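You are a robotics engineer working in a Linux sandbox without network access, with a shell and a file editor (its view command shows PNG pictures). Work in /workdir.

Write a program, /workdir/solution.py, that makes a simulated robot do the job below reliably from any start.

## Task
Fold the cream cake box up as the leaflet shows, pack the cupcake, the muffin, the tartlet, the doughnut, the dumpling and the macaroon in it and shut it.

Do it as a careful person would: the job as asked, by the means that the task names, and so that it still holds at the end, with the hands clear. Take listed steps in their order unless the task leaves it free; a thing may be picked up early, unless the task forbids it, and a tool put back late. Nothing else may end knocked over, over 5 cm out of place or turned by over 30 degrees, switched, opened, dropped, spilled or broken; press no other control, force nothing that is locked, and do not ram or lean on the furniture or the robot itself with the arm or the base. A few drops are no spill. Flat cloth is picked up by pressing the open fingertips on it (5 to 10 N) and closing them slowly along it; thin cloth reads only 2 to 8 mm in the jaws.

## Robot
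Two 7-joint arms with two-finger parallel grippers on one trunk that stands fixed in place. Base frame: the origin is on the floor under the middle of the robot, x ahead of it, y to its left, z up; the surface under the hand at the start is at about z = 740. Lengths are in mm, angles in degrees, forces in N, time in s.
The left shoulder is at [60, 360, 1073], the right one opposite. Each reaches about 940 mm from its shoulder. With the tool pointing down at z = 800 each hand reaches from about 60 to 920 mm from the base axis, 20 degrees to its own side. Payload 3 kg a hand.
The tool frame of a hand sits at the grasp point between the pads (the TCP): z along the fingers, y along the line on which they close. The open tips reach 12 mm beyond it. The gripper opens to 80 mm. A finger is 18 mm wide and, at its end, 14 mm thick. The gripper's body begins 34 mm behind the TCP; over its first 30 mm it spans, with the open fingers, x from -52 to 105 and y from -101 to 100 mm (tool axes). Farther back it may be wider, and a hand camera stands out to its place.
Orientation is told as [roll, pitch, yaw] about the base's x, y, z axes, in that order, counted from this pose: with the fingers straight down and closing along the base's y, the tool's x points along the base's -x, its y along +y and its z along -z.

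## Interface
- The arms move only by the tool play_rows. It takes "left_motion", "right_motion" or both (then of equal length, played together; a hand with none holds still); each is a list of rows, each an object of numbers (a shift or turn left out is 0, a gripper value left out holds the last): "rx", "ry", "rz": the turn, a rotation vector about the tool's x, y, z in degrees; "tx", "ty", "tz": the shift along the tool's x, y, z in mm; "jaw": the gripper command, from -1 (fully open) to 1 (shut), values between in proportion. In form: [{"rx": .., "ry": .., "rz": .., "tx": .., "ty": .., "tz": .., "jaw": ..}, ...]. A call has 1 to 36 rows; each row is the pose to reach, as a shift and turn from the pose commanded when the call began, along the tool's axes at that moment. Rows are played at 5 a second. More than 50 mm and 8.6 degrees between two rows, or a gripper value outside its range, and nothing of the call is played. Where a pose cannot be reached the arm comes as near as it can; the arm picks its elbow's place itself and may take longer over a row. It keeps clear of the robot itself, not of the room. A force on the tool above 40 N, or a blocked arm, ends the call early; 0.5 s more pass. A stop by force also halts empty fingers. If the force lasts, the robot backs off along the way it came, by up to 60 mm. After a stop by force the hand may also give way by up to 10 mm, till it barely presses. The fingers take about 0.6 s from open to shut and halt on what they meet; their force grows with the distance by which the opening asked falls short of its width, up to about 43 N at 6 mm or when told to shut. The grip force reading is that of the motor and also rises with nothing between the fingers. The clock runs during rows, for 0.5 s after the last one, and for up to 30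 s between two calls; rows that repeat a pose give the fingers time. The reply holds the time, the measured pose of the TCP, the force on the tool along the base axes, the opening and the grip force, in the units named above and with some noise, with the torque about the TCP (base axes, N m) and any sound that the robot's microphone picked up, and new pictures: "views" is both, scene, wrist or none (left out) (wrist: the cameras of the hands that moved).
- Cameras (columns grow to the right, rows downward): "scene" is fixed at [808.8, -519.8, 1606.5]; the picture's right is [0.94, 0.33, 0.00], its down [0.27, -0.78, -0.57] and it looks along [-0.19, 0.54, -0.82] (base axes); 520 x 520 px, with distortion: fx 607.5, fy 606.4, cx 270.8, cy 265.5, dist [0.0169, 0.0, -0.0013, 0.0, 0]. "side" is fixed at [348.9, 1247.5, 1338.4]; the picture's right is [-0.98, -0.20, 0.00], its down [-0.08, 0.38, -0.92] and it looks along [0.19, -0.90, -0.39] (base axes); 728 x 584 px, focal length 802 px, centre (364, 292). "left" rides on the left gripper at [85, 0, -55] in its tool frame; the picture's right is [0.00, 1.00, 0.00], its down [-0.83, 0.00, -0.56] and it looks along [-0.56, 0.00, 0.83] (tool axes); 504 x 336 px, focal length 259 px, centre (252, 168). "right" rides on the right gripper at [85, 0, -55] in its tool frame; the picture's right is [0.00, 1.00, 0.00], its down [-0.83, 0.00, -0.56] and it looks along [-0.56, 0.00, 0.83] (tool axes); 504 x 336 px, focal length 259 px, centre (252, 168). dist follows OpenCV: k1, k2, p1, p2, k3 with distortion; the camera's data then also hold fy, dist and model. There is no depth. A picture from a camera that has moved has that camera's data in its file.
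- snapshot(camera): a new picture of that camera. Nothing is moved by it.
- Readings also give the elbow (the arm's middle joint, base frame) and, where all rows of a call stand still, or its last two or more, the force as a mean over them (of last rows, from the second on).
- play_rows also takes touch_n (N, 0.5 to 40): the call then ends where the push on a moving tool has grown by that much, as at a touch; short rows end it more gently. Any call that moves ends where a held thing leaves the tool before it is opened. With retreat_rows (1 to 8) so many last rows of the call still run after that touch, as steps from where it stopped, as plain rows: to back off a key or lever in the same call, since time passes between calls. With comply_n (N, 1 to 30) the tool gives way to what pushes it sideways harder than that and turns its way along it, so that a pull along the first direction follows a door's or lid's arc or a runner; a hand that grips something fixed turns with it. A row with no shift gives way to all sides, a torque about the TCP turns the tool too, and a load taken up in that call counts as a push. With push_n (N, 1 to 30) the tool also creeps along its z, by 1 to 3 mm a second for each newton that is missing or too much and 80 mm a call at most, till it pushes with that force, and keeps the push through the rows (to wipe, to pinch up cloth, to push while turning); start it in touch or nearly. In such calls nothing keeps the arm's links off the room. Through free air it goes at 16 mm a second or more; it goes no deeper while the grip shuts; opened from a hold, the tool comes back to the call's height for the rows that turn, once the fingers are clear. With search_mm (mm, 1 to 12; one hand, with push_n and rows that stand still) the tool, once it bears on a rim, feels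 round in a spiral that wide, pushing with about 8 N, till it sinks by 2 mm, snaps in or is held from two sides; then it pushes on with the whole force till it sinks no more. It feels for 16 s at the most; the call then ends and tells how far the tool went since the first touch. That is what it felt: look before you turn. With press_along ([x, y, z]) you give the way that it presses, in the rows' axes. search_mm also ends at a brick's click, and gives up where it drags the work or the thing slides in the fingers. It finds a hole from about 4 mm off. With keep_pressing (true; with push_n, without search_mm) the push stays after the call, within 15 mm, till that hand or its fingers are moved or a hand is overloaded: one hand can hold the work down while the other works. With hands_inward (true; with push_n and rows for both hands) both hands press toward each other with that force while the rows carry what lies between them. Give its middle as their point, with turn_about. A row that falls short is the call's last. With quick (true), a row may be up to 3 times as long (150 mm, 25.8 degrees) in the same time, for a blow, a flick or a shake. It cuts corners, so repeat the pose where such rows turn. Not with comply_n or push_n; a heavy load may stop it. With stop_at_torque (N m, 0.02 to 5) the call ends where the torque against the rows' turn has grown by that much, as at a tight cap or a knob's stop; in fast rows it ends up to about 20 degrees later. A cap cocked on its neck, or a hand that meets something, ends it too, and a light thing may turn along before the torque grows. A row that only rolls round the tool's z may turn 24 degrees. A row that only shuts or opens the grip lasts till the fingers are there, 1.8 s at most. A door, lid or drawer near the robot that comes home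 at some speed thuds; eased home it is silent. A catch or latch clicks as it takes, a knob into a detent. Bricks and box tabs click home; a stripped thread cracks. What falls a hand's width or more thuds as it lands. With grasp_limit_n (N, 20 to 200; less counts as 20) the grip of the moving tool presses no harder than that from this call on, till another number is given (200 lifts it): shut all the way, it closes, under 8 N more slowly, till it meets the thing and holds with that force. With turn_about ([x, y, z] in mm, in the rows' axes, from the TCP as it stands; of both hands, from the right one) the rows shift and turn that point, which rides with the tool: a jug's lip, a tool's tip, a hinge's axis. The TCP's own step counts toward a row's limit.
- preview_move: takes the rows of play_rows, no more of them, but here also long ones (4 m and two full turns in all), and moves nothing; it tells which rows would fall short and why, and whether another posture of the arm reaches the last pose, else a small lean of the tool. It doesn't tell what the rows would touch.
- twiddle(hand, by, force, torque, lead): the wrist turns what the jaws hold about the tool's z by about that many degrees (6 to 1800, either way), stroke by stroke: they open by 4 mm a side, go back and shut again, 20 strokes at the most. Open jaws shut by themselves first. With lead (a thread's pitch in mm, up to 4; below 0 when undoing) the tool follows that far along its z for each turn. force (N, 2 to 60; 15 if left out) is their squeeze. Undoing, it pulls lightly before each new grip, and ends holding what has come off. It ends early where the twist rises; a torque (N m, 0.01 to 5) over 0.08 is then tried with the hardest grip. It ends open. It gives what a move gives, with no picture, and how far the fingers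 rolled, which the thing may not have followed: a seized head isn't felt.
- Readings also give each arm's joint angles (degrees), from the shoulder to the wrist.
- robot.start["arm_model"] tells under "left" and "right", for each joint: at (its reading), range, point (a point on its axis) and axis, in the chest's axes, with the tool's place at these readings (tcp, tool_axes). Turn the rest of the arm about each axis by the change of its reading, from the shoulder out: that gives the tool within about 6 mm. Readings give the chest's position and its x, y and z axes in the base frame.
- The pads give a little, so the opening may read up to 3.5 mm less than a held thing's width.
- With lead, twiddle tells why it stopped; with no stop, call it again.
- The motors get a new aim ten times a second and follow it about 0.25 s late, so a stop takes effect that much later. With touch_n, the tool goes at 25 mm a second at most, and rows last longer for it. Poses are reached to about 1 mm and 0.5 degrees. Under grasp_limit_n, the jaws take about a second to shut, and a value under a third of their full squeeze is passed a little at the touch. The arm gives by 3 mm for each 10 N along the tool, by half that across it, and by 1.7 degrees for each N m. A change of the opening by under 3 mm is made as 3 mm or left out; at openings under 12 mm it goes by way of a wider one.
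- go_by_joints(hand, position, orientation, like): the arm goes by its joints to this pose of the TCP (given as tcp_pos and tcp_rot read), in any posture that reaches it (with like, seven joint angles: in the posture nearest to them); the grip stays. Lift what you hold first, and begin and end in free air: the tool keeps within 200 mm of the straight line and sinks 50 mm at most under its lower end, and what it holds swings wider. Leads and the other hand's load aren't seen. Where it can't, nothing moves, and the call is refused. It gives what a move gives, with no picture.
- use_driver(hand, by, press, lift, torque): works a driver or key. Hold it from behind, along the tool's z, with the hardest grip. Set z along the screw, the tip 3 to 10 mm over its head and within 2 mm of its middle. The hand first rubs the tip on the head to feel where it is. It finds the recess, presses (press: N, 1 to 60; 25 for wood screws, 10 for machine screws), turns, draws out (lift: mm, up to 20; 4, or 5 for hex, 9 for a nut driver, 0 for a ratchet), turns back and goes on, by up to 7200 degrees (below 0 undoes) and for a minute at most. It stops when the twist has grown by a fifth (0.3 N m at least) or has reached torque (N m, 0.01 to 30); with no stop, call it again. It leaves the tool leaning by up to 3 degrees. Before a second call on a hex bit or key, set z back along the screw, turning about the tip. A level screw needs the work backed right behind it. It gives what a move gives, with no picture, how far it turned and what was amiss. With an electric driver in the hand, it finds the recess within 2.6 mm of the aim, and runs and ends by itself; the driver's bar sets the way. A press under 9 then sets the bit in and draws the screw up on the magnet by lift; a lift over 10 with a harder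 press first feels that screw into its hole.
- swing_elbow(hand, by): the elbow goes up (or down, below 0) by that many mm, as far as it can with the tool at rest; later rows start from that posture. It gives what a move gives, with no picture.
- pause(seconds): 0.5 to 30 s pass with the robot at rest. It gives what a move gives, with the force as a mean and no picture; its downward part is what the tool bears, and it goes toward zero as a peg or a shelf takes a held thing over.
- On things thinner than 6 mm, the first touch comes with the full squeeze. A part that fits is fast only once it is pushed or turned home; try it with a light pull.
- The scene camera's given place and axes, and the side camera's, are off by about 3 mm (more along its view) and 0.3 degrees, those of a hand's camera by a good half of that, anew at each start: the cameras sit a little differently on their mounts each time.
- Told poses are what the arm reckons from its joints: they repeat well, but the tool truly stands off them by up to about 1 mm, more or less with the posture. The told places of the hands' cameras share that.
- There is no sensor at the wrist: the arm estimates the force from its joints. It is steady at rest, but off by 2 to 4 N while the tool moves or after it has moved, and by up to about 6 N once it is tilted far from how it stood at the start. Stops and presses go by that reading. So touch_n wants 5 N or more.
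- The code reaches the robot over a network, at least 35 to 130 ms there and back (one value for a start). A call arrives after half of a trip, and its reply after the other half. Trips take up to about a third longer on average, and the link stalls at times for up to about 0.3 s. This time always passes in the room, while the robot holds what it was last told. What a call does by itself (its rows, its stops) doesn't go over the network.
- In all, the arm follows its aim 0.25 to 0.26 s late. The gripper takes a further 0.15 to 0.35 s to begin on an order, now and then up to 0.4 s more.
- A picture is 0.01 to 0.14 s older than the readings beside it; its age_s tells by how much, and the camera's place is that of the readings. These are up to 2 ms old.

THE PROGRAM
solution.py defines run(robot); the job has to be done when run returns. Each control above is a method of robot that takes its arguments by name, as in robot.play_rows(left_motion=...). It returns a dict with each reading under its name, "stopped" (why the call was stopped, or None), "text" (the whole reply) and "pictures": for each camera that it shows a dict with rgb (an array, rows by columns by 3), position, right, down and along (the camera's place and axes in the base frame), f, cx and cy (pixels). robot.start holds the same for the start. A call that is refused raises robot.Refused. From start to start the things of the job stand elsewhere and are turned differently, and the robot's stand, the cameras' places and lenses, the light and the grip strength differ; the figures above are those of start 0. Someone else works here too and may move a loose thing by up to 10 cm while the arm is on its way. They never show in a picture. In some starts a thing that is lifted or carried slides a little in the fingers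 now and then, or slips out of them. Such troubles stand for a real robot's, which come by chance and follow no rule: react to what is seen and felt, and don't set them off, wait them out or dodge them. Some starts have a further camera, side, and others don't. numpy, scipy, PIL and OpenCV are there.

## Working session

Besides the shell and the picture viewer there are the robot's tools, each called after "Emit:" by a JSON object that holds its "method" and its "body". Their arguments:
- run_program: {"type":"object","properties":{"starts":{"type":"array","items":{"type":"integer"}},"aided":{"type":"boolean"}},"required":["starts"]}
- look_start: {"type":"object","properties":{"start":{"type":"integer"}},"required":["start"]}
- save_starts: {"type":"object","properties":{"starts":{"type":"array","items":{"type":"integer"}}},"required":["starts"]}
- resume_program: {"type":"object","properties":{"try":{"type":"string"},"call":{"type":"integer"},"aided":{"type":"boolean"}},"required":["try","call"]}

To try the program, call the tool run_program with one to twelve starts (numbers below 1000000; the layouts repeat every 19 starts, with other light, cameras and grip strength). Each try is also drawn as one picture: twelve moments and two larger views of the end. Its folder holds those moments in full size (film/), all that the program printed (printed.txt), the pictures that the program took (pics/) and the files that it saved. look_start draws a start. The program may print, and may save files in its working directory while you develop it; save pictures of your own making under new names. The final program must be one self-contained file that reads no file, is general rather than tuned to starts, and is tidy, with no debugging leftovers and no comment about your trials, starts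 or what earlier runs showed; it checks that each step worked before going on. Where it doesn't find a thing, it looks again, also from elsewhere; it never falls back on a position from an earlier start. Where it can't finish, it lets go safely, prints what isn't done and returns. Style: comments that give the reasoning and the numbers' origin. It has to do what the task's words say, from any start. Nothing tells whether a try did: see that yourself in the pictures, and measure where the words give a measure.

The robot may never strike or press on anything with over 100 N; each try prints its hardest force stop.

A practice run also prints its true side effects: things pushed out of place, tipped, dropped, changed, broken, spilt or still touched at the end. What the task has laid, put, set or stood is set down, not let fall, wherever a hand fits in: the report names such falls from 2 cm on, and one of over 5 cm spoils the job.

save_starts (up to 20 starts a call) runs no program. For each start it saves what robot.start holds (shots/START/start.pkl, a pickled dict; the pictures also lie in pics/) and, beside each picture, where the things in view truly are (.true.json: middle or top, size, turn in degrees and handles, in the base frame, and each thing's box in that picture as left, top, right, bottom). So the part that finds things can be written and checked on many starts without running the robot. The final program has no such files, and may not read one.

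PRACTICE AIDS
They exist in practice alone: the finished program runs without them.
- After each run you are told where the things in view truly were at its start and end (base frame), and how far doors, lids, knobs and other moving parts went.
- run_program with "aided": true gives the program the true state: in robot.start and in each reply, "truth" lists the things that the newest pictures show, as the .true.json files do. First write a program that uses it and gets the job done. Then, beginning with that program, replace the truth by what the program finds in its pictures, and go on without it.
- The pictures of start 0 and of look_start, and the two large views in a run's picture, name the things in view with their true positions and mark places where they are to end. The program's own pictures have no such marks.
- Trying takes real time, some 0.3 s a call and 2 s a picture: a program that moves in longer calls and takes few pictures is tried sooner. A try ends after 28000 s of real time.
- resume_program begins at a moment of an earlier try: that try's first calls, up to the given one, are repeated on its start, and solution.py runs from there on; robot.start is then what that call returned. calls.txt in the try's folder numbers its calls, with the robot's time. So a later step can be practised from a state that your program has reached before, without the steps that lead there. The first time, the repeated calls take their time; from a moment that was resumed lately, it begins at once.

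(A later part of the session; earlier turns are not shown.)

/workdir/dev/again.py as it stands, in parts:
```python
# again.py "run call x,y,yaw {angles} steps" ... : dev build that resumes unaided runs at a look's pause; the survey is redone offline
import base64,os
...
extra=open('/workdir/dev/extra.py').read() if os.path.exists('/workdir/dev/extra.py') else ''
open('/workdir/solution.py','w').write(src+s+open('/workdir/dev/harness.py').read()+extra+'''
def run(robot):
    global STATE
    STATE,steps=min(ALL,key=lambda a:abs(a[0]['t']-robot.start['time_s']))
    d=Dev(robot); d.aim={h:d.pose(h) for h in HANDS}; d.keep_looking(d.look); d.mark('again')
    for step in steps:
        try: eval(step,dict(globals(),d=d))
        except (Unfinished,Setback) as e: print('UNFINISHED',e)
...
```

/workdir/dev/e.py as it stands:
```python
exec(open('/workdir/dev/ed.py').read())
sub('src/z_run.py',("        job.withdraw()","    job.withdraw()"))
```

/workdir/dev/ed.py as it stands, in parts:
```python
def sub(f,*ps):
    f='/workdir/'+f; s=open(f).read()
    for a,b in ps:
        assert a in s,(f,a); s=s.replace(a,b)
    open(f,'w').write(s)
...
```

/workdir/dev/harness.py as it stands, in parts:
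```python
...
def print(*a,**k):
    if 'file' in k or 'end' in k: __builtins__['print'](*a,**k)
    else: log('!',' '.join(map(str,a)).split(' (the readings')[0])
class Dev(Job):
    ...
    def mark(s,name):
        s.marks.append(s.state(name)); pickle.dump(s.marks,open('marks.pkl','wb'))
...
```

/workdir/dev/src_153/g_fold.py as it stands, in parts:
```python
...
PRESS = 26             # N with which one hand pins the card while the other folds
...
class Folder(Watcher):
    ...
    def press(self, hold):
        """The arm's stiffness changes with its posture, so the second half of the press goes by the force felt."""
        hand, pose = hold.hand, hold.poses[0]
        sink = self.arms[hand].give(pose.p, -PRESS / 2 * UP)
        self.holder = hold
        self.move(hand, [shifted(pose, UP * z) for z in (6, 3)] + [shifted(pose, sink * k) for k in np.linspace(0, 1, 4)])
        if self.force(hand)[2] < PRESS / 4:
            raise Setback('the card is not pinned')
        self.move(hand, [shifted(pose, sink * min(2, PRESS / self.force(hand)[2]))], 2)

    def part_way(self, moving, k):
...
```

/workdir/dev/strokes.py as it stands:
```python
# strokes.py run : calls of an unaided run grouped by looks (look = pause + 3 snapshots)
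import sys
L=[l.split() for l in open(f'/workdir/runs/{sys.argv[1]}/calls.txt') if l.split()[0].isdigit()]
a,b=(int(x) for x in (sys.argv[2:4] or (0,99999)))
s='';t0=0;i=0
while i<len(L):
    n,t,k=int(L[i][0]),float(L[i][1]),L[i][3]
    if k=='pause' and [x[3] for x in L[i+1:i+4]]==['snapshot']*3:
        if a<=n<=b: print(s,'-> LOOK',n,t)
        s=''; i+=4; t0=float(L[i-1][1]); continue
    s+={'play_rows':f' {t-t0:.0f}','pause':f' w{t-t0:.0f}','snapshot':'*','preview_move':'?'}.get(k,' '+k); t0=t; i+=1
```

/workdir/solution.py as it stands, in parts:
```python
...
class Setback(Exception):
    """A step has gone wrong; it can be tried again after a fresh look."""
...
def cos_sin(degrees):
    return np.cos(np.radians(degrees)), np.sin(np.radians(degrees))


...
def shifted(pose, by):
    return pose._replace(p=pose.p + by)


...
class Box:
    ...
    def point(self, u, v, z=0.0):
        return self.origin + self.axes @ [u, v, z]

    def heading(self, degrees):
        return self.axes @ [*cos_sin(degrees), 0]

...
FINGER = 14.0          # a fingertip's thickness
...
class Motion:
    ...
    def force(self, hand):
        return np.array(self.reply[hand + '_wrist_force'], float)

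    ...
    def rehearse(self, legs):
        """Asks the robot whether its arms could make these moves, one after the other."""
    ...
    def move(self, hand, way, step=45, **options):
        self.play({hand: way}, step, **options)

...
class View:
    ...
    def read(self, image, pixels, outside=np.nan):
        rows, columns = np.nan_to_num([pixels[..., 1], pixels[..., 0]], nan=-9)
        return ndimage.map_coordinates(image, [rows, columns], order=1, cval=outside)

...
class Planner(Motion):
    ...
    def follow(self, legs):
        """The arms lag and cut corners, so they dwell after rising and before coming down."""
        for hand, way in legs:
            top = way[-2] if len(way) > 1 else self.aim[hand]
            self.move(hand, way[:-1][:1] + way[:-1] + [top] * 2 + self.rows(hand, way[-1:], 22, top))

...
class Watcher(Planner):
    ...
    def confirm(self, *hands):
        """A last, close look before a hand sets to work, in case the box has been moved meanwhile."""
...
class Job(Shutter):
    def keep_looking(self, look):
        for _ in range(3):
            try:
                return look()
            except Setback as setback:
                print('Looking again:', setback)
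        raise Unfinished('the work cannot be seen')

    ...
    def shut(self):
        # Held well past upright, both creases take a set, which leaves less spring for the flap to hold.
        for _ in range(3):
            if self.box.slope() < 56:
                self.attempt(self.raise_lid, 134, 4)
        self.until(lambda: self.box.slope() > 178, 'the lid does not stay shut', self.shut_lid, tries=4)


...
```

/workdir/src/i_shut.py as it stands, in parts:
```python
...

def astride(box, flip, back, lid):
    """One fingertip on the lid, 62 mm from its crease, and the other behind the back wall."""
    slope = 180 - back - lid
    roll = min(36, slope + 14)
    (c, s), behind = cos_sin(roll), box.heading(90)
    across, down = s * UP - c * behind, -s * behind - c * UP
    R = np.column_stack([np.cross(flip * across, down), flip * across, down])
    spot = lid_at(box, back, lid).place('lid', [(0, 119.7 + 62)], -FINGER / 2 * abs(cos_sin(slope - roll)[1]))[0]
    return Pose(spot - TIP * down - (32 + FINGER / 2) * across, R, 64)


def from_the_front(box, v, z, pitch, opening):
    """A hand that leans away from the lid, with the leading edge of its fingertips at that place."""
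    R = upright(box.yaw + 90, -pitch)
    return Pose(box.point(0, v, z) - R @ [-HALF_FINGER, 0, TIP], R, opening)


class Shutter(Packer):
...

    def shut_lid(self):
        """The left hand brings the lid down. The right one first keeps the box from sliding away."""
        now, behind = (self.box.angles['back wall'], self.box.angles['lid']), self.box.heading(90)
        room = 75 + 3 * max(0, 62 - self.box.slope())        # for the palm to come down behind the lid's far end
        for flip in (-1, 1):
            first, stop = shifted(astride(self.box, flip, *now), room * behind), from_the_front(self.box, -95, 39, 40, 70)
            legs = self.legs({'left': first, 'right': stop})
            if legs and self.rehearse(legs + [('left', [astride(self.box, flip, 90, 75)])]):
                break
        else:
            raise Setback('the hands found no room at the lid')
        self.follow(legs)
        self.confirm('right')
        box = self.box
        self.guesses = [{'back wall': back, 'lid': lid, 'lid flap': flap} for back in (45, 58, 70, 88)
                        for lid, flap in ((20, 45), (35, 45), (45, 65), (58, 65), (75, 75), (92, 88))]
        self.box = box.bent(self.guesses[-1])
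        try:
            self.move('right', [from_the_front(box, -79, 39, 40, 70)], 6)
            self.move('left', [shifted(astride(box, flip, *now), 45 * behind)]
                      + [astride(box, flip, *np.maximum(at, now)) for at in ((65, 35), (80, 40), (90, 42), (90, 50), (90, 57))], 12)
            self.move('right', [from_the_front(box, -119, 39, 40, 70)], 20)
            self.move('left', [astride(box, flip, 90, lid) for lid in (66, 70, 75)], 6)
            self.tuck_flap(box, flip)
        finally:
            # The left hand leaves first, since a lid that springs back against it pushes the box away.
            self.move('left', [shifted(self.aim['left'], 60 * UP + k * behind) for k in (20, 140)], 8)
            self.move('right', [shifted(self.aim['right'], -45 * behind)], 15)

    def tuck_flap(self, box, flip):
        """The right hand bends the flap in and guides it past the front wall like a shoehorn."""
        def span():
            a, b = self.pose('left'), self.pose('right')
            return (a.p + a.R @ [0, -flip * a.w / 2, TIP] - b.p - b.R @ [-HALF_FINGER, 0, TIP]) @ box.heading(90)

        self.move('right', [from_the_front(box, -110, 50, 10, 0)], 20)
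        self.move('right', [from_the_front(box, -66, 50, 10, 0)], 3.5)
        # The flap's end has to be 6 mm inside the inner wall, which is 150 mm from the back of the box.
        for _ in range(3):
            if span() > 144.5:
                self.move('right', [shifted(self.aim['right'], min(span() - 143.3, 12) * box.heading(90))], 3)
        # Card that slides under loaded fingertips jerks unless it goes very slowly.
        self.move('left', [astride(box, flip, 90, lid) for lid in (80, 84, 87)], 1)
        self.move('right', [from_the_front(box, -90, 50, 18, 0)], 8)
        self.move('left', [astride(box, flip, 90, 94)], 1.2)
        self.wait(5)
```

```bash
cd /workdir; cat src/[a-z]_*.py | cmp - solution.py && echo "solution.py = final build"; rm -rf dev/src_153; cp -r src dev/src_153; cp solution.py dev/solution_153.py; for r in 153_start5024 153_start5017; do echo == $r; python3 dev/strokes.py $r | sed -e 's/????*/?../g' | cut -c1-110; done
```

```text
solution.py = final build
== 153_start5024
? 3 3 -> LOOK 4 9.9
? 4 5 -> LOOK 11 20.1
? 3? 4** 8 1? 3 4 -> LOOK 26 53.5
?? 6 4? 3 1** 3 2 1 1 3 w4 2 1 2? 5 6 -> LOOK 51 102.8
?? 6 4? 3 1? 5 6 -> LOOK 65 133.1
?? 6 4? 3 1** 3 1 1 1 1 2 1 1 1 1 1 3 w4 2 1 2? 5 6 -> LOOK 97 189.0
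?.. 3 4? 3 1** 3 2 1 1 1 3 w4 2 1 2? 4 4 -> LOOK 131 236.6
?? 6 4? 3 1? 4 6 -> LOOK 145 266.7
?? 6 4? 3 1? 4 6 -> LOOK 159 296.6
?? 6 4? 3 2? 4 6 -> LOOK 173 326.4
?? 6 4? 3 1? 4 6 -> LOOK 187 356.4
?? 6 4? 3 1? 4 6 -> LOOK 201 386.1
?? 6 4? 3 1** 8 5 2 w6 2 2? 4 6 -> LOOK 223 439.8
?.. 5 4? 3 1** 8 5 1 w6 2 2? 4 4 -> LOOK 263 495.5
?? 3 3? 3 1** 2 6 w5 2 2? 3 3 -> LOOK 284 534.5
?? 3 3? 3 1** 2 6 w5 1 2? 4 3 -> LOOK 305 573.2
?? 4 3? 3 1** 2 6 w5 1 2? 3 3 -> LOOK 326 612.5
?? 3 3? 3 1** 2 6 w5 1 2? 4 3 -> LOOK 347 650.5
?? 3 4? 3 1** 3 2 1 3 w4 2 1 2? 4 4 -> LOOK 371 693.0
?? 3 4? 3 1** 4 2 2 1 3 w4 2 1 2? 4 4 -> LOOK 396 736.8
?? 3 4? 3 1** 3 1 1 1 3 w4 2 1 2? 4 4 -> LOOK 421 779.4
?? 3 3? 3 1** 1 4 2 1 2 1 1 1 1 2 1 1 1 1 3 4 4 3 2 4 2? 4 4 -> LOOK 458 844.7
? 5? 4** 8 2? 4 5 -> LOOK 473 875.6
?? 7 3? 3 1** 3 8 1 2 2? 7 4 -> LOOK 494 920.6
?? 5 3? 3 1** 2 1 1 2 2 1 4 w4 2 1 2? 4 4 -> LOOK 521 966.4
?? 3 3? 3 1** 4 7 w5 2 2 2? 3 4 -> LOOK 543 1008.9
?? 5 3? 3 1** 3 1 1 1 2 1 4 w4 2 1 2? 4 4 -> LOOK 570 1054.2
?? 4 3? 3 1** 3 8 w5 2 2 2? 3 4 -> LOOK 592 1096.4
?? 3 4? 3 1** 3 1 1 2 2 4 w4 2 1 2? 4 4 -> LOOK 618 1140.9
?? 5 3? 3 1** 3 8 2 2 2? 3 4 -> LOOK 639 1181.8
?? 2 7? 2 1** 2 2 5 w1 4 2? 7 3 -> LOOK 661 1224.0
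?? 3 2 w1** 2 w1** 3 3 w1 w1 w1 3 1 w1 w1 w1 2* 4*** 2 3? 3 4 -> LOOK 697 1271.1
?? 3 3 w1** 2 w1** 3 8 w1 w1 w1 3 w1 w1 w1 2* 5*** 2 3? 3 4 -> LOOK 732 1323.3
?? 3 3 w1** 2 w1** 3 3 w1 w1 w1 3 1 w1 w1 w1 2* 5*** 2 3? 3 4 -> LOOK 768 1371.9
?? 3 3 w1** 1 w1** 3 3 w1 w1 w1 3 1 w1 w1 w1 2* 5*** 2 3? 3 4 -> LOOK 804 1419.3
?? 3 4 w1** 2 w1**? 3 4 -> LOOK 822 1439.3
? 4 w1**? 4 4 -> LOOK 834 1455.0
?? 3 5 w1** 1 w1** 3 3 w1 w1 w1 3 w1 w1 w1 2* 4*** 2 3? 4 6 -> LOOK 869 1506.4
?? 3 3 w1** 2 w1** 3 3 w1 w1 w1 3 1 w1 w1 w1 2* 5*** 2 3? 3 4 -> LOOK 905 1554.9
?? 3 6? 2 1** 1 2 6 w5 4 2? 7 4 -> LOOK 927 1600.3
?? 4 4** 1 4 1 1 2 3 1 2 2 1 w6 5 1? 4 3 -> LOOK 953 1649.4
== 153_start5017
? 4 3 -> LOOK 4 11.2
? 4 4 -> LOOK 11 20.2
? 4? 4** 8 4? 4 4 -> LOOK 26 59.6
?.. 4 3? 3 1** 3 2 1 2 3 w4 2 1 2?? 4 5 -> LOOK 58 103.8
?.. 6 4? 3 1** 3 2 2 2 2?? 7 5 -> LOOK 104 150.4
?.. 6 3? 3 1** 3 1 1 2 2 1 2 2?? 7 5 -> LOOK 153 200.0
?.. 6 3? 3 1** 3 1 1 1 2 1 2 2?? 8 1 5 -> LOOK 204 250.3
?? 7 4? 3 1** 8 5 2 w6 2 2? 4 6 -> LOOK 226 306.1
?.. 5 4? 3 1** 8 5 1 w6 2 2? 5 4 -> LOOK 260 360.1
?? 3 4? 3 1** 2 6 w5 1 2? 3 3 -> LOOK 281 398.6
?? 3 4? 3 1** 2 6 w5 2 2? 4 5 -> LOOK 302 440.1
?? 4 4? 3 1** 2 6 w5 1 2? 4 3 -> LOOK 323 479.8
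?? 3 4? 3 1** 3 6 w5 2 2? 4 3 -> LOOK 344 519.4
?? 3 4? 3 1** 3 2 2 3 w4 2 1 2? 4 4 -> LOOK 368 561.4
?? 3 4? 3 1** 3 2 2 3 w4 2 1 2? 4 4 -> LOOK 392 603.4
?? 3 4? 3 1** 2 4 2 1 2 2 1 1 2 1 1 1 1 1 3 3 3 4 3 2 4 2? 4 4 -> LOOK 430 670.9
?? 7 3? 3 1** 3 8 1 3 2? 7 4 -> LOOK 451 716.3
?? 5 3? 3 1** 3 1 1 2 2 3 w4 2 1 2? 4 4 -> LOOK 477 761.1
?? 3 3? 3 1** 4 7 w5 2 2 2? 3 4 -> LOOK 499 802.5
?? 7 3? 3 1** 3 8 1 2 2? 7 4 -> LOOK 520 846.6
?? 5 3? 3 1** 2 1 1 1 1 2 2 1 4 w4 2 1 2? 4 4 -> LOOK 549 894.2
?? 3 3? 3 1** 4 7 w5 2 2 2? 3 4 -> LOOK 571 936.1
?? 3 4? 3 1** 3 1 1 2 1 1 4 w4 2 1 2? 4 4 -> LOOK 598 980.9
?? 5 3? 3 1** 4 8 2 2 2? 3 4 -> LOOK 619 1021.9
?? 3 7? 2 1** 1 2 5 w1 4 2? 6 3 -> LOOK 641 1062.5
?? 3 2 w1** 2 w1** 3 3 w1 w1 w1 3 w1 w1 w1 2* 6*** 2 3? 3 4 -> LOOK 676 1109.5
?? 2 3 w1** 2 w1** 3 3 w1 w1 w1 4 w1 w1 w1 2* 5*** 2 3? 3 4 -> LOOK 711 1157.9
?? 3 3 w1** 2 w1** 3 3 w1 w1 w1 3 1 w1 w1 w1 2* 6*** 2 3? 3 4 -> LOOK 747 1206.8
?? 3 4 w1** 2 w1** 3 3 w1 w1 w1 3 w1 w1 w1 1 2* 7*** 2 3? 3 4 -> LOOK 783 1256.9
?? 3 4 w1** 2 w1** 3 3 w1 w1 w1 3 w1 w1 w1 2* 7*** 2 3? 3 4 -> LOOK 818 1307.9
? 4 w1**? 5 4 -> LOOK 830 1324.2
?? 3 3 w1** 2 w1** 3 3 w1 w1 w1 3 w1 w1 w1 1 2* 7*** 2 3? 4 6 -> LOOK 866 1377.0
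?? 3 4 w1** 2 w1** 3 3 w1 w1 w1 3 w1 w1 w1 2* 7*** 2 3? 3 4 -> LOOK 901 1428.3
?? 3 7? 2 1** 1 2 6 w4 4 2? 7 4 -> LOOK 923 1473.3
?? 4 4** 1 4 1 1 2 3 1 2 5 1? 4 3 -> LOOK 946 1514.4
?? 4 4** 1 4 1 1 2 3 1 1 5 1? 4 3 -> LOOK 969 1554.3
?? 4 4** 1 4 1 1 2 3 1 4 1 1 w6 5 1? 4 3 -> LOOK 995 1604.5
```

```bash
cd /workdir; sed -n 149,250p src/c_arm.py
```

```text
class Motion:
    """Plays poses given in the base frame and keeps track of what is commanded."""

    def __init__(self, robot):
        self.robot = robot
        self.reply = robot.start
        self.clicks = 0
        self.arms = {hand: Arm(robot.start, hand) for hand in HANDS}
        self.aim = {hand: self.pose(hand) for hand in HANDS}

    def pose(self, hand):
        R = Rotation.from_euler('xyz', self.reply[hand + '_tcp_rot'], degrees=True).as_matrix() @ DOWNWARD
        return Pose(np.array(self.reply[hand + '_tcp_pos'], float), R, self.reply[hand + '_grip_width'])

    def force(self, hand):
        return np.array(self.reply[hand + '_wrist_force'], float)

    def solve(self, hand, poses):
        return self.arms[hand].solve(poses, self.reply[hand + '_joint angles'])

    def rows(self, hand, way, step=45, start=None, degrees=7):
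        """Cuts a way into rows of at most so many mm and degrees."""
        arm, rows, a = self.arms[hand], [], start or self.aim[hand]
        for b in way:
            leans = np.array([lean_and_yaw(x.R)[0] for x in (a, b)])
            yaws = np.array([arm.yaw(a), arm.yaw(b)])
            angle = np.hypot(np.degrees(np.linalg.norm(leans[1] - leans[0])), yaws[1] - yaws[0])
            n = int(np.ceil(max(np.linalg.norm(b.p - a.p) / step, angle / degrees, 1) - 1e-6))
            for k in np.arange(1, n + 1) / n:
                mix = np.array([1 - k, k])
                R = Rotation.from_rotvec(mix @ leans).as_matrix() @ turn(UP, mix @ yaws) @ DOWNWARD
                rows.append(Pose(a.p + k * (b.p - a.p), R, b.w))
            a = b
        return rows

    def braked(self, hand, rows):
        """Adds rows so that the fingertips slow down to 10 mm/s as they near the table: a blow grows with speed."""
        eased = [self.aim[hand]]
        for pose in rows:
            while True:
                high, low = (hand_points(x)[:, 2].min() - TABLE for x in (eased[-1], pose))
                parts = (high - low) / max(2.05, (high - 6) / 2.5)
                if parts <= 1:
                    break
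                eased.append(Pose(eased[-1].p + (pose.p - eased[-1].p) / (parts + 0.05), pose.R, pose.w))
            eased.append(pose)
        return eased[1:]

    def play(self, ways, step=45, **options):
        """Takes one hand or both along their ways. A stop, or a row that falls short, is a setback."""
        rows = {hand: self.braked(hand, self.rows(hand, way, step)) for hand, way in ways.items()}
        count, first = max(map(len, rows.values())), 0
        rows = {hand: poses + [poses[-1]] * (count - len(poses)) for hand, poses in rows.items()}
        while first < count:
            motion = {hand + '_motion': told(self.aim[hand], poses[first:first + 36]) for hand, poses in rows.items()}
            try:
                reply = self.robot.play_rows(**motion, **options)
            except self.robot.Refused as refusal:
                raise Setback(str(refusal)) from refusal
            ended = re.search(r'stopped in row (\d+)', reply['text'])
            first = min(count, first + (max(1, int(ended[1])) if ended else 36))
            self.aim.update({hand: poses[first - 1] for hand, poses in rows.items()})
            self.take(reply, rows)

    def rehearse(self, legs):
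        """Asks the robot whether its arms could make these moves, one after the other."""
        states = [dict(self.aim)]
        for hand, way in legs:
            states += [{**states[-1], hand: pose} for pose in self.rows(hand, way, 500, states[-1][hand], 80)]
        motion = {hand + '_motion': told(self.aim[hand], [state[hand] for state in states[1:37]]) for hand, _ in legs}
        try:
            return 'short' not in self.robot.preview_move(**motion)['text']
        except self.robot.Refused:
            return False

    def reckon_anew(self, hand):
        """An unloaded hand stands within about a millimetre and half a degree of what is commanded."""
        aim, pose = self.aim[hand], self.pose(hand)
        if np.linalg.norm(pose.p - aim.p) > 1.7 or abs(pose.R - aim.R).max() > 0.015:
            self.aim[hand] = pose._replace(w=aim.w)

    def take(self, reply, moved=()):
        self.reply = reply
        self.clicks += reply['text'].count('click')
        trouble = reply['stopped'] or ('a pose was out of reach' if 'out of reach' in reply['text'] else '')
        if trouble:
            # The robot now holds the poses that it got to; an overload also lets the other hand go slack.
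            for hand in HANDS:
                if hand in moved or np.linalg.norm(self.force(hand)) < 14:
                    self.reckon_anew(hand)
            # A light grip is often taken for a lost one; the pictures tell whether it is.
            if 'left the tool' not in trouble:
                raise Setback(trouble)

    def move(self, hand, way, step=45, **options):
        self.play({hand: way}, step, **options)

    def wait(self, seconds):
        self.take(self.robot.pause(seconds=seconds))
```

```bash
cd /workdir; python3 dev/again.py "153_start5017 923 568,150,-6.0 dict(LOCK,BW=43,lid=25,LF=49,LLW=90,RLW=90) d.shut()" && python3 - <<'E'
s=open('/workdir/solution.py').read()
s=s.replace("d.keep_looking(d.look); d.mark('again')","d.loose=[]; d.boxed=[d.box.point(u,v)[:2] for u in (-55,0,55) for v in (-22,32)]; d.guesses=[{'back wall':43,'lid':25}]; d.keep_looking(d.look); d.mark('again')")
open('/workdir/solution.py','w').write(s)
E
```

```text
(no output)
```

Emit:
{"method": "resume_program", "body": {"try": "153_start5017", "call": 923, "aided": true}}

```text
start 5017: the program ran to its end; ended at 1615 s after 84 calls; force stops 0; side effects: none; picture: runs/154_start5017/film.png
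truly, at the start (base frame, mm): cream cake box middle [552.0, 118.0, 741.0], turned -9.0 degrees; cupcake middle [383.0, -326.0, 754.0], turned -102.0 degrees; cream cake box inside top [552.0, 120.0, 743.0], turned -9.0 degrees; muffin middle [615.0, -231.0, 755.0], turned 42.0 degrees; tartlet middle [656.0, -146.0, 752.0], turned -150.0 degrees; doughnut middle [534.0, -325.0, 754.0], turned -160.0 degrees; dumpling middle [522.0, -151.0, 755.0], turned 54.0 degrees; macaroon middle [455.0, -370.0, 755.0], turned 89.0 degrees; cream cake box front wall middle [537.0, 21.0, 741.0], turned to -0.0 degrees (shut 90.0, open 0.0); cream cake box right front ear middle [655.0, 0.0, 741.0], turned to -0.0 degrees (shut 90.0, open 0.0); cream cake box wall top middle [533.0, -4.0, 741.0], turned to -0.0 degrees (shut 90.0, open 0.0); cream cake box inner wall middle [529.0, -28.0, 741.0], turned to 0.0 degrees (shut 90.0, open 0.0); cream cake box right side middle [671.0, 99.0, 741.0], turned to 0.0 degrees (shut 90.0, open 0.0); leaflet middle [844.0, -75.0, 873.0], turned -92.0 degrees; cream cake box left front ear middle [417.0, 38.0, 741.0], turned to -0.0 degrees (shut 90.0, open 0.0); cream cake box back wall middle [568.0, 215.0, 741.0], turned to -0.0 degrees (shut 90.0, open 0.0)
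truly, at the end (base frame, mm): cream cake box middle [567.0, 144.0, 741.0], turned -6.0 degrees; cupcake middle [618.0, 113.0, 757.0], turned -101.0 degrees; cream cake box inside top [567.0, 146.0, 743.0], turned -6.0 degrees; muffin middle [517.0, 181.0, 758.0], turned 42.0 degrees; tartlet middle [623.0, 169.0, 755.0], turned -150.0 degrees; doughnut middle [564.0, 119.0, 757.0], turned -159.0 degrees; dumpling middle [571.0, 176.0, 758.0], turned 54.0 degrees; macaroon middle [508.0, 127.0, 758.0], turned 89.0 degrees; cream cake box back wall middle [574.0, 222.0, 763.0], turned to 87.2 degrees (shut 90.0, open 0.0); cream cake box left back ear middle [500.0, 225.0, 763.0], turned to 89.5 degrees (shut 90.0, open 0.0); cream cake box right back ear middle [648.0, 210.0, 763.0], turned to 89.4 degrees (shut 90.0, open 0.0); cream cake box lid middle [567.0, 151.0, 781.0], turned to 95.4 degrees (shut 90.0, open 0.0); cream cake box left lid wing middle [473.0, 159.0, 765.0], turned to 90.3 degrees (shut 90.0, open 0.0); cream cake box right lid wing middle [661.0, 140.0, 765.0], turned to 89.6 degrees (shut 90.0, open 0.0); cream cake box left side middle [468.0, 154.0, 763.0], turned to 89.6 degrees (shut 90.0, open 0.0); cream cake box right side middle [665.0, 135.0, 763.0], turned to 89.6 degrees (shut 90.0, open 0.0)
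truly, parts that move: cream cake box front wall turns from 90 (shut) to 0 (open) degrees: -0 at the start, -0 to 90.6 on the way, 89.3 at the end; cream cake box right front ear turns from 90 (shut) to 0 (open) degrees: -0 at the start, -34.7 to 129 on the way, 89.5 at the end; cream cake box wall top turns from 90 (shut) to 0 (open) degrees: -0 at the start, -0 to 98.6 on the way, 86 at the end; cream cake box inner wall turns from 90 (shut) to 0 (open) degrees: 0 at the start, -1.4 to 107.7 on the way, 93 at the end; cream cake box right side turns from 90 (shut) to 0 (open) degrees: 0 at the start, 0 to 148.2 on the way, 89.6 at the end; cream cake box left front ear turns from 90 (shut) to 0 (open) degrees: -0 at the start, -50.2 to 130.4 on the way, 89.5 at the end; cream cake box back wall turns from 90 (shut) to 0 (open) degrees: -0 at the start, -0.1 to 90.6 on the way, 87.2 at the end; cream cake box left back ear turns from 90 (shut) to 0 (open) degrees: 0 at the start, -50.2 to 140.3 on the way, 89.5 at the end
```

```bash
cd /workdir; cp dev/solution_153.py solution.py; cut -c1-330 runs/154_start5017/log.txt | head -60
```

```text
== 1 shut_lid 
  r 1486.3 [  -0.3 -109.9   42.5] e [-0.3 -0.5 -0.1] F [-1.2 -0.1  1.4] w 69.4 0.0 | oF [ 1.3  1.1 -0.2]
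 confirm v2 [0. 0.] 0.0  ANG ERR {'lid': (25, 21.0)} FOOD ERR [('cupcake', 19), ('muffin', 18), ('tartlet', 18), ('doughnut', 17), ('dumpling', 17), ('macaroon', 16)]
  r 1487.8 [ -0.3 -93.2  42.6] e [-0.3  0.2  0. ] F [-2.5  0.7  1.2] w 69.4 0.2 | oF [ 1.3  1.2 -0.3]
  r 1493.0 [  -0.4 -133.8   43. ] e [-0.4 -0.4  0.4] F [-3.2  1.4  2.7] w 69.4 0.0 | oF [0.2 1.3 1.7]
  r 1499.3 [ -0.1 -78.8  58.2] e [-0.1 -2.1 -2.1] F [ 1.4 -2.9 -4. ] w 0.0 15.8 | oF [-4.3  4.9 10.8]
  r 1500.5 [ -0.  -73.   58.7] e [-0.  -3.1 -1.6] F [ 0.3 -4.8 -2.3] w 0.0 16.2 | oF [-4.1  5.3 11.7]
  TXT ['left hand out of reach, approached as far as the arm can: row 4 (row 4: the arm would meet the other arm; short by 2.0 mm and 4.0 degrees)']
  RECKON left [1.3 3.2 5.7] 6.8
  RECKON right [-0.2 -2.8 -1.4] 0.2
  l 1502.7 [ 1.  58.9 56.7] e [1.  3.4 5.7] F [-1.8  3.9  8.8] w 64.0 0.0 | oF [ 1.1 -3.6 -2.8]
! Setback: a pose was out of reach
  RECKON left [-1.  -3.5 -2.4] 0.3
  RECKON right [0.5 2.2 1.1] 0.3
1 shut_lid  t1518 v3: lid=44 LF=60 moved [0. 5. 0.] food 0+6 ANG ERR {'lid': (44, 39.2), 'BW': (43, 47.1)} FOOD ERR [('cupcake', 16)] real 54
== 2 shut_lid 
  r 1527.3 [   0.8 -109.3   42.3] e [ 0.8  0.1 -0.3] F [-3.1  1.4  3. ] w 69.9 0.0 | oF [ 0.5  1.1 -1.6]
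 confirm v4 [0. 0.] 0.0  ANG ERR {'lid': (44, 39.2)} FOOD ERR [('cupcake', 16)]
  r 1528.9 [  0.4 -93.1  42.3] e [ 0.4  0.4 -0.3] F [-2.6  1.6  1.6] w 69.9 0.0 | oF [ 0.   0.9 -1.2]
  r 1534.1 [   0.7 -133.2   42.2] e [ 0.7  0.2 -0.4] F [-1.6  0.6 -0.3] w 69.9 0.1 | oF [-0.   0.1 -0.2]
  TXT ['left hand out of reach, approached as far as the arm can: row 4 (row 4: the arm would meet the other arm; short by 1.0 mm and 4.0 degrees)']
  RECKON left [0.6 2.7 3.3] 6.3
! Setback: a pose was out of reach
  RECKON left [-1.2 -2.3 -0.6] 0.3
2 shut_lid  t1558 v5: lid=48 moved [-1.  5.  0.] food 0+6 ANG ERR {'lid': (48, 43.2)} real 96
== 3 shut_lid 
  r 1567.2 [   0.5 -109.5   42.3] e [ 0.5 -0.1 -0.3] F [-1.8  0.8  2.7] w 69.9 0.1 | oF [-0.8  0.1  0.1]
 confirm v6 [0. 0.] 0.0  ANG ERR {'lid': (48, 43.2), 'BW': (44, 48.2)}
  r 1568.7 [  0.1 -93.7  42.5] e [ 0.1 -0.3 -0.1] F [-2.8  1.2  1.5] w 69.9 0.1 | oF [-0.8  0.1  0.2]
  r 1574.6 [   0.  -133.4   42.4] e [ 0.   0.1 -0.2] F [-1.3  1.3  0.7] w 69.9 0.1 | oF [-0.4  1.7 -1.1]
  l 1588.5 [ 0.8 54.5 49.5] e [ 0.8 -0.5  1.1] F [1.2 0.  4.6] w 64.3 0.7 | oF [-1.2  1.2  1.3]
3 shut_lid  t1615 v8: BW=88 lid=91 LF=85 moved [-1.  3.  0.] food 0+6 ANG ERR {'LBE': (80, 89.5), 'RBE': (80, 89.4), 'lid': (91, 95.4)} real 157
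```

```bash
cd /workdir; cmp solution.py dev/solution_153.py && echo final-in-place; sed -n 97,136p src/c_arm.py; grep -n "def legs" -A32 src/e_plan.py; grep -n "def unwind" -A22 src/e_plan.py
```

```text
final-in-place
    def solve(self, poses, joints):
        """For each pose: whether it is in reach with 4 degrees to spare, and the arm's spheres there."""
        p, R = np.array([pose.p for pose in poses]), np.array([pose.R for pose in poses])
        q = np.tile(np.radians(joints), (len(p), 1))
        tcp, tool, _, _ = self.forward(q[:1])
        now = Pose(tcp[0], tool[0], 0)
        swing = np.radians(bearing((p - self.shoulder).T) - bearing(now.p - self.shoulder))
        q[:, 0] += np.sign(self.axes[0, 2]) * swing
        q[:, 6] += np.sign(self.axes[6, 2]) * (np.radians(np.array([self.yaw(x) for x in poses]) - self.yaw(now)) - swing)
        low, high = (self.range + np.radians([4, -4])).T
        low[3] = np.radians(36)            # the arm is stretched out at 27 degrees
        free = np.ones_like(q)             # a joint at its limit leaves the work to the others
        for _ in range(30):
            tcp, tool, points, axes = self.forward(q)
            error = np.c_[(p - tcp) / 300, Rotation.from_matrix(R @ tool.transpose(0, 2, 1)).as_rotvec()]
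            size = np.linalg.norm(error, axis=1)
            J = np.concatenate([np.cross(axes, tcp[:, None] - points) / 300, axes], 2) * free[..., None]
            error *= np.minimum(1, 0.3 / (size + 1e-9))[:, None]
            step = J @ np.linalg.solve(J.transpose(0, 2, 1) @ J + 2e-3 * np.eye(6), error[..., None])
            q = np.clip(q + free * step[..., 0], low, high)
            free = np.where((q > low) & (q < high), 1, 0.15)
        wrist, elbow = points[:, 5], points[:, 3]
        back = axes[:, 4] * np.sign((axes[:, 4] * (elbow - wrist)).sum(1))[:, None]
        spheres = ([tcp + tool @ ball[:3] for ball in HAND_BALLS]
                   + [wrist + a * back - b * axes[:, 5] for a, b, _ in FOREARM_BALLS]
                   + [elbow + k * axes[:, 3] for k in (-50, 50)])
        return size < 0.003, np.stack(spheres, 1)

    def give(self, p, force):
        """How far past its true place the tool must be aimed to exert this force (mm per N, as felt)."""
        R = turn(UP, bearing(p - self.shoulder))
        return R @ np.array([[0.3, 0, 0.17], [0, 0.55, 0], [0.17, 0, 0.5]]) @ R.T @ force


def arm_gap(a, b):
    """Least distance between two arms' spheres; leading axes are kept."""
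    d = np.linalg.norm(a[..., :, None, :] - b[..., None, :, :], axis=-1)
    d[..., :9, :9] = np.inf                # hand against hand is left to the finer boxes
    return (d - RADII[:, None] - RADII).min((-1, -2))

129:    def legs(self, goals, keep=(), pinch=0):
130-        """Moves, one hand at a time, to the goals; a hand that is not to keep still may step aside first.
131-        To get out of a tight spot, the margins are cut by `pinch` mm."""
132-        free = [hand for hand in HANDS if hand not in keep]
133-        for aside, order in product([()] + [(hand,) for hand in free] + list(permutations(free, 2)), permutations(goals)):
134-            at, legs = {hand: self.pose(hand) if hand in keep else self.aim[hand] for hand in HANDS}, []
135-            for hand, goal in ([(hand, self.home(hand, goals.get(hand, at[hand]))) for hand in aside]
136-                               + [(hand, goals[hand]) for hand in order]):
137-                way = self.route(hand, at[hand], goal, at[OTHER[hand]], pinch)
138-                if way is None:
139-                    break
140-                at[hand] = goal
141-                legs.append((hand, way))
142-            else:
143-                if self.rehearse(legs):
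144-                    return legs
145-        return None
146-
147-    def follow(self, legs):
148-        """The arms lag and cut corners, so they dwell after rising and before coming down."""
149-        for hand, way in legs:
150-            top = way[-2] if len(way) > 1 else self.aim[hand]
151-            self.move(hand, way[:-1][:1] + way[:-1] + [top] * 2 + self.rows(hand, way[-1:], 22, top))
152-
153-    def unwind(self):
154-        """A wrist that has passed its straight pose may have flipped over. Only a move by the joints undoes that."""
155-        for hand in HANDS:
156-            with suppress(Setback):
157-                self.move(hand, [at_height(self.aim[hand], TABLE + 300)], 20)
158-        for hand in HANDS:
159-            with suppress(Setback, self.robot.Refused):
160-                self.take(self.robot.go_by_joints(hand=hand, position=self.home(hand, self.aim[hand]).p.tolist(),
161-                                                  orientation=[0, 0, 0], like=self.robot.start['arm_model'][hand]['at']))
153:    def unwind(self):
154-        """A wrist that has passed its straight pose may have flipped over. Only a move by the joints undoes that."""
155-        for hand in HANDS:
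156-            with suppress(Setback):
157-                self.move(hand, [at_height(self.aim[hand], TABLE + 300)], 20)
158-        for hand in HANDS:
159-            with suppress(Setback, self.robot.Refused):
160-                self.take(self.robot.go_by_joints(hand=hand, position=self.home(hand, self.aim[hand]).p.tolist(),
161-                                                  orientation=[0, 0, 0], like=self.robot.start['arm_model'][hand]['at']))
162-            self.reckon_anew(hand)
163-
164-    def travel(self, hand, goal, keep=()):
165-        legs = self.legs({hand: goal}, keep) or self.legs({hand: goal}, keep, 9)
166-        if legs is None:
167-            raise Setback(f'there is no free way for the {hand} hand')
168-        self.follow(legs)
```

```bash
cd /workdir; python3 - <<'E'
exec(open('dev/ed.py').read())
sub('src/i_shut.py',
('''def astride(box, flip, back, lid):
    """One fingertip on the lid, 62 mm from its crease, and the other behind the back wall."""
    slope = 180 - back - lid
    roll = min(36, slope + 14)
''','''def astride(box, flip, lean, back, lid):
    """One fingertip on the lid and the other 7 mm behind its crease, with the hand leaning back from square to the lid."""
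    slope = 180 - back - lid
    roll, ahead = min(36, slope + lean), (64 + FINGER / 2) * cos_sin(lean)[0] - 7
'''),
("[(0, 119.7 + 62)]","[(0, 119.7 + ahead)]"),
('''    def shut_lid(self):
        """The left hand brings the lid down. The right one first keeps the box from sliding away."""
        now, behind = (self.box.angles['back wall'], self.box.angles['lid']), self.box.heading(90)
        room = 75 + 3 * max(0, 62 - self.box.slope())        # for the palm to come down behind the lid's far end
        for flip in (-1, 1):
            first, stop = shifted(astride(self.box, flip, *now), room * behind), from_the_front(self.box, -95, 39, 40, 70)
            legs = self.legs({'left': first, 'right': stop})
            if legs and self.rehearse(legs + [('left', [astride(self.box, flip, 90, 75)])]):
                break
        else:
            raise Setback('the hands found no room at the lid')
        self.follow(legs)
        self.confirm('right')
''','''    def flank_lid(self, now):
        """Brings the left hand behind the lid and the right one before the box, and tells how the left one is held.
        The wrists come nearest to each other as the flap goes in; where they lack room, that hand leans back more."""
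        box, room = self.box, 75 + 3 * max(0, 62 - sum(now))        # for the palm to come down behind the lid's far end
        for spare, *how in product((8, -4, -16), (-1, 1), (14, 19, 24)):
            legs = self.legs({'left': shifted(astride(box, *how, *now), room * box.heading(90)),
                              'right': from_the_front(box, -95, 39, 40, 70)})
            work = [('left', [astride(box, *how, 90, 75)]), ('right', [from_the_front(box, spare - 60, 50, 10, 0)]),
                    ('left', [astride(box, *how, 90, 87)])]
            if legs and self.rehearse(legs + work):
                self.follow(legs)
                return how
        raise Setback('the hands found no room at the lid')

    def shut_lid(self):
        """The left hand brings the lid down. The right one first keeps the box from sliding away."""
        now, behind = (self.box.angles['back wall'], self.box.angles['lid']), self.box.heading(90)
        how = self.flank_lid(now)
        self.confirm('right')
'''),
("shifted(astride(box, flip, *now), 45 * behind)","shifted(astride(box, *how, *now), 45 * behind)"),
("astride(box, flip, *np.maximum(at, now))","astride(box, *how, *np.maximum(at, now))"),
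("[astride(box, flip, 90, lid) for lid in (66, 70, 75)]","[astride(box, *how, 90, lid) for lid in (66, 70, 75)]"),
("self.tuck_flap(box, flip)","self.tuck_flap(box, how)"),
("def tuck_flap(self, box, flip):","def tuck_flap(self, box, how):"),
("[astride(box, flip, 90, lid) for lid in (80, 84, 87)]","[astride(box, *how, 90, lid) for lid in (80, 84, 87)]"),
("[astride(box, flip, 90, 94)]","[astride(box, *how, 90, 94)]"))
sub('src/g_fold.py',
('''        if self.force(hand)[2] < PRESS / 4:
            raise Setback('the card is not pinned')
        self.move(hand, [shifted(pose, sink * min(2, PRESS / self.force(hand)[2]))], 2)
''','''        self.move(hand, [shifted(pose, sink * PRESS / max(PRESS / 2, self.force(hand)[2]))], 2)
        if self.force(hand)[2] < PRESS / 2:
            raise Setback('the card is not pinned')
'''))
E
grep -n "flip" src/i_shut.py
cat > dev/extra.py <<'E'
def margins(self):
    box=self.box; now=(box.angles['back wall'],box.angles['lid'])
    for how in product((-1,1),(14,19,24)):
        legs = self.legs({'left': shifted(astride(box, *how, *now), 75 * box.heading(90)),'right': from_the_front(box, -95, 39, 40, 70)})
        o=[]
        for spare in (-28,-16,-4,8,20,32,44):
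            work = [('left', [astride(box, *how, 90, 75)]), ('right', [from_the_front(box, spare - 60, 50, 10, 0)]),('left', [astride(box, *how, 90, 87)])]
            more=[('right', [from_the_front(box, spare - 90, 50, 18, 0)]),('left', [astride(box, *how, 90, 94)])]
            o.append((spare,legs and int(Job.rehearse(self,legs+work))+int(Job.rehearse(self,legs+work+more))))
        print(how,o)
Dev.margins=margins
def flank(s,now):
    how=Job.flank_lid(s,now); print('HOW',how); return how
Dev.flank_lid=flank
E
cat > dev/shut.sh <<'E'
#!/bin/bash
# shut.sh "run call x,y,yaw" steps : dev build that resumes an unaided run just before shut_lid
cd /workdir; python3 dev/again.py "$1 dict(LOCK,BW=43,lid=25,LF=49,LLW=90,RLW=90) $2" && python3 - <<'F'
s=open('/workdir/solution.py').read()
s=s.replace("d.keep_looking(d.look); d.mark('again')","d.loose=[]; d.boxed=[d.box.point(u,v)[:2] for u in (-55,0,55) for v in (-22,32)]; d.guesses=[{'back wall':43,'lid':25}]; d.keep_looking(d.look); d.mark('again')")
open('/workdir/solution.py','w').write(s)
F
E
chmod +x dev/shut.sh; dev/shut.sh "153_start5017 923 568,135,-6.0" "d.margins();d.shut()"
```

```text
22:def astride(box, flip, lean, back, lid):
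28:    R = np.column_stack([np.cross(flip * across, down), flip * across, down])
97:            return (a.p + a.R @ [0, -flip * a.w / 2, TIP] - b.p - b.R @ [-HALF_FINGER, 0, TIP]) @ box.heading(90)
```

Emit:
{"method": "resume_program", "body": {"try": "153_start5017", "call": 923, "aided": true}}

```text
start 5017: the program crashed; ended at 1515 s after 113 calls; force stops 0; side effects: none; picture: runs/155_start5017/film.png
truly, at the start (base frame, mm): cream cake box middle [552.0, 118.0, 741.0], turned -9.0 degrees; cupcake middle [383.0, -326.0, 754.0], turned -102.0 degrees; cream cake box inside top [552.0, 120.0, 743.0], turned -9.0 degrees; muffin middle [615.0, -231.0, 755.0], turned 42.0 degrees; tartlet middle [656.0, -146.0, 752.0], turned -150.0 degrees; doughnut middle [534.0, -325.0, 754.0], turned -160.0 degrees; dumpling middle [522.0, -151.0, 755.0], turned 54.0 degrees; macaroon middle [455.0, -370.0, 755.0], turned 89.0 degrees; cream cake box front wall middle [537.0, 21.0, 741.0], turned to -0.0 degrees (shut 90.0, open 0.0); cream cake box right front ear middle [655.0, 0.0, 741.0], turned to -0.0 degrees (shut 90.0, open 0.0); cream cake box wall top middle [533.0, -4.0, 741.0], turned to -0.0 degrees (shut 90.0, open 0.0); cream cake box inner wall middle [529.0, -28.0, 741.0], turned to 0.0 degrees (shut 90.0, open 0.0); cream cake box right side middle [671.0, 99.0, 741.0], turned to 0.0 degrees (shut 90.0, open 0.0); leaflet middle [844.0, -75.0, 873.0], turned -92.0 degrees; cream cake box left front ear middle [417.0, 38.0, 741.0], turned to -0.0 degrees (shut 90.0, open 0.0); cream cake box back wall middle [568.0, 215.0, 741.0], turned to -0.0 degrees (shut 90.0, open 0.0)
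truly, at the end (base frame, mm): cream cake box middle [567.0, 134.0, 741.0], turned -6.0 degrees; cupcake middle [618.0, 105.0, 757.0], turned -101.0 degrees; muffin middle [517.0, 172.0, 758.0], turned 42.0 degrees; tartlet middle [623.0, 160.0, 755.0], turned -150.0 degrees; doughnut middle [565.0, 112.0, 757.0], turned -160.0 degrees; dumpling middle [571.0, 168.0, 758.0], turned 53.0 degrees; macaroon middle [509.0, 120.0, 758.0], turned 89.0 degrees; cream cake box wall top middle [559.0, 61.0, 785.0], turned to 85.9 degrees (shut 90.0, open 0.0); cream cake box front wall middle [559.0, 58.0, 763.0], turned to 89.3 degrees (shut 90.0, open 0.0); cream cake box inner wall middle [560.0, 65.0, 764.0], turned to 93.1 degrees (shut 90.0, open 0.0); cream cake box lid middle [579.0, 247.0, 844.0], turned to 37.9 degrees (shut 90.0, open 0.0); cream cake box lid flap middle [579.0, 242.0, 927.0], turned to 50.4 degrees (shut 90.0, open 0.0); cream cake box left lid wing middle [484.0, 241.0, 848.0], turned to 90.3 degrees (shut 90.0, open 0.0); cream cake box right lid wing middle [672.0, 221.0, 848.0], turned to 89.6 degrees (shut 90.0, open 0.0); cream cake box back wall middle [577.0, 225.0, 757.0], turned to 46.4 degrees (shut 90.0, open 0.0); cream cake box left side middle [468.0, 145.0, 763.0], turned to 88.9 degrees (shut 90.0, open 0.0)
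truly, parts that move: cream cake box front wall turns from 90 (shut) to 0 (open) degrees: -0 at the start, -0 to 89.6 on the way, 89.3 at the end; cream cake box right front ear turns from 90 (shut) to 0 (open) degrees: -0 at the start, -0 to -0 on the way, -0 at the end; cream cake box wall top turns from 90 (shut) to 0 (open) degrees: -0 at the start, -0 to 85.9 on the way, 85.9 at the end; cream cake box inner wall turns from 90 (shut) to 0 (open) degrees: 0 at the start, 0 to 93.1 on the way, 93.1 at the end; cream cake box right side turns from 90 (shut) to 0 (open) degrees: 0 at the start, 0 to 88.9 on the way, 88.9 at the end; cream cake box left front ear turns from 90 (shut) to 0 (open) degrees: -0 at the start, -0 to -0 on the way, -0 at the end; cream cake box back wall turns from 90 (shut) to 0 (open) degrees: -0 at the start, -0 to 90.6 on the way, 46.4 at the end; cream cake box lid flap turns from 90 (shut) to 0 (open) degrees: 48.4 at the start, 48.4 to 92.9 on the way, 50.4 at the end
Traceback (most recent call last):
  File "solution.py", line 1956, in run
    try: eval(step,dict(globals(),d=d))
         ~~~~^^^^^^^^^^^^^^^^^^^^^^^^^^
  File "<string>", line 1, in <module>
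  File "solution.py", line 1841, in shut
    self.until(lambda: self.box.slope() > 178, 'the lid does not stay shut', self.shut_lid, tries=4)
    ~~~~~~~~~~^^^^^^^^^^^^^^^^^^^^^^^^^^^^^^^^^^^^^^^^^^^^^^^^^^^^^^^^^^^^^^^^^^^^^^^^^^^^^^^^^^^^^^
  File "solution.py", line 1791, in until
    self.attempt(stroke, *arguments)
    ~~~~~~~~~~~~^^^^^^^^^^^^^^^^^^^^
  File "solution.py", line 1891, in attempt
    super().attempt(stroke,*a)
    ~~~~~~~~~~~~~~~^^^^^^^^^^^
  File "solution.py", line 1782, in attempt
    stroke(*arguments)
    ~~~~~~^^^^^^^^^^^^
  File "solution.py", line 1746, in shut_lid
    self.tuck_flap(box, how)
    ~~~~~~~~~~~~~~^^^^^^^^^^
  File "solution.py", line 1762, in tuck_flap
    if span() > 144.5:
       ~~~~^^
  File "solution.py", line 1756, in span
    return (a.p + a.R @ [0, -flip * a.w / 2, TIP] - b.p - b.R @ [-HALF_FINGER, 0, TIP]) @ box.heading(90)
                             ^^^^
NameError: name 'flip' is not defined
```

```bash
cd /workdir; cp dev/solution_153.py solution.py; cut -c1-200 runs/155_start5017/log.txt | head -40
```

```text
! (-1, 14) [(-28, 2), (-16, 2), (-4, 2), (8, 0), (20, 1), (32, 1), (44, 0)]
! (-1, 19) [(-28, 2), (-16, 2), (-4, 2), (8, 2), (20, 2), (32, 0), (44, 0)]
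! (-1, 24) [(-28, 2), (-16, 2), (-4, 2), (8, 2), (20, 2), (32, 2), (44, 0)]
! (1, 14) [(-28, 2), (-16, 2), (-4, 2), (8, 2), (20, 1), (32, 1), (44, 0)]
! (1, 19) [(-28, 2), (-16, 2), (-4, 2), (8, 2), (20, 2), (32, 2), (44, 2)]
! (1, 24) [(-28, 2), (-16, 2), (-4, 2), (8, 2), (20, 2), (32, 2), (44, 2)]
== 1 shut_lid 
  (rehearsal failed) [('r', [0, -63, 60], 90, -10), ('l', [0, 56, 51], 0, 0)] 8 rows left hand : row 8 (row 8:  the other arm; short by 2.0 mm and 6.0 degrees; another posture of the arm reaches the l
  r 1495.1 [  -0.4 -110.2   42.9] e [-0.4 -0.8  0.3] F [-1.2  0.1  2.1] w 69.4 0.0 | oF [-0.4  0.7 -1.5]
! HOW [-1, 19]
 confirm v2 [0. 0.] 0.0  ANG ERR {'lid': (25, 21.0)}
  r 1496.5 [ -0.5 -94.   42.1] e [-0.5 -0.6 -0.5] F [-1.2  0.4  0.6] w 69.4 0.1 | oF [-0.4  0.8 -1.1]
  r 1501.8 [  -0.5 -133.2   42.7] e [-0.5  0.2  0.1] F [-2.   2.   1.7] w 69.4 0.0 | oF [0.1 2.1 2.2]
  r 1508.1 [ -0.2 -79.1  58.6] e [-0.2 -2.4 -1.7] F [ 1.4 -4.6 -3.8] w 0.0 15.5 | oF [-3.   5.7 10. ]
```

```bash
cd /workdir; python3 - <<'E'
exec(open('dev/ed.py').read())
sub('src/i_shut.py',
("self.tuck_flap(box, how)","self.tuck_flap(box, *how)"),
("def tuck_flap(self, box, how):","def tuck_flap(self, box, flip, lean):"),
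("[astride(box, *how, 90, lid) for lid in (80, 84, 87)]","[astride(box, flip, lean, 90, lid) for lid in (80, 84, 87)]"),
("[astride(box, *how, 90, 94)]","[astride(box, flip, lean, 90, 94)]"),
("product((8, -4, -16), (-1, 1), (14, 19, 24))","product((8, -12), (-1, 1), (19, 24))"))
E
cat > dev/names.py <<'E'
# undefined global names in the final build
import glob,dis,builtins
src=''.join(open(f).read() for f in sorted(glob.glob('/workdir/src/[a-z]_*.py'))); G={}; code=compile(src,'s','exec'); exec(code,G)
def walk(c):
    for i in dis.get_instructions(c):
        if i.opname=='LOAD_GLOBAL' and i.argval not in G and not hasattr(builtins,i.argval): print('UNDEFINED',i.argval,c.co_name)
    for k in c.co_consts:
        if hasattr(k,'co_code'): walk(k)
walk(code); print('names checked')
E
python3 dev/names.py; dev/shut.sh "153_start5017 923 568,135,-6.0" "d.shut()"
```

```text
names checked
```

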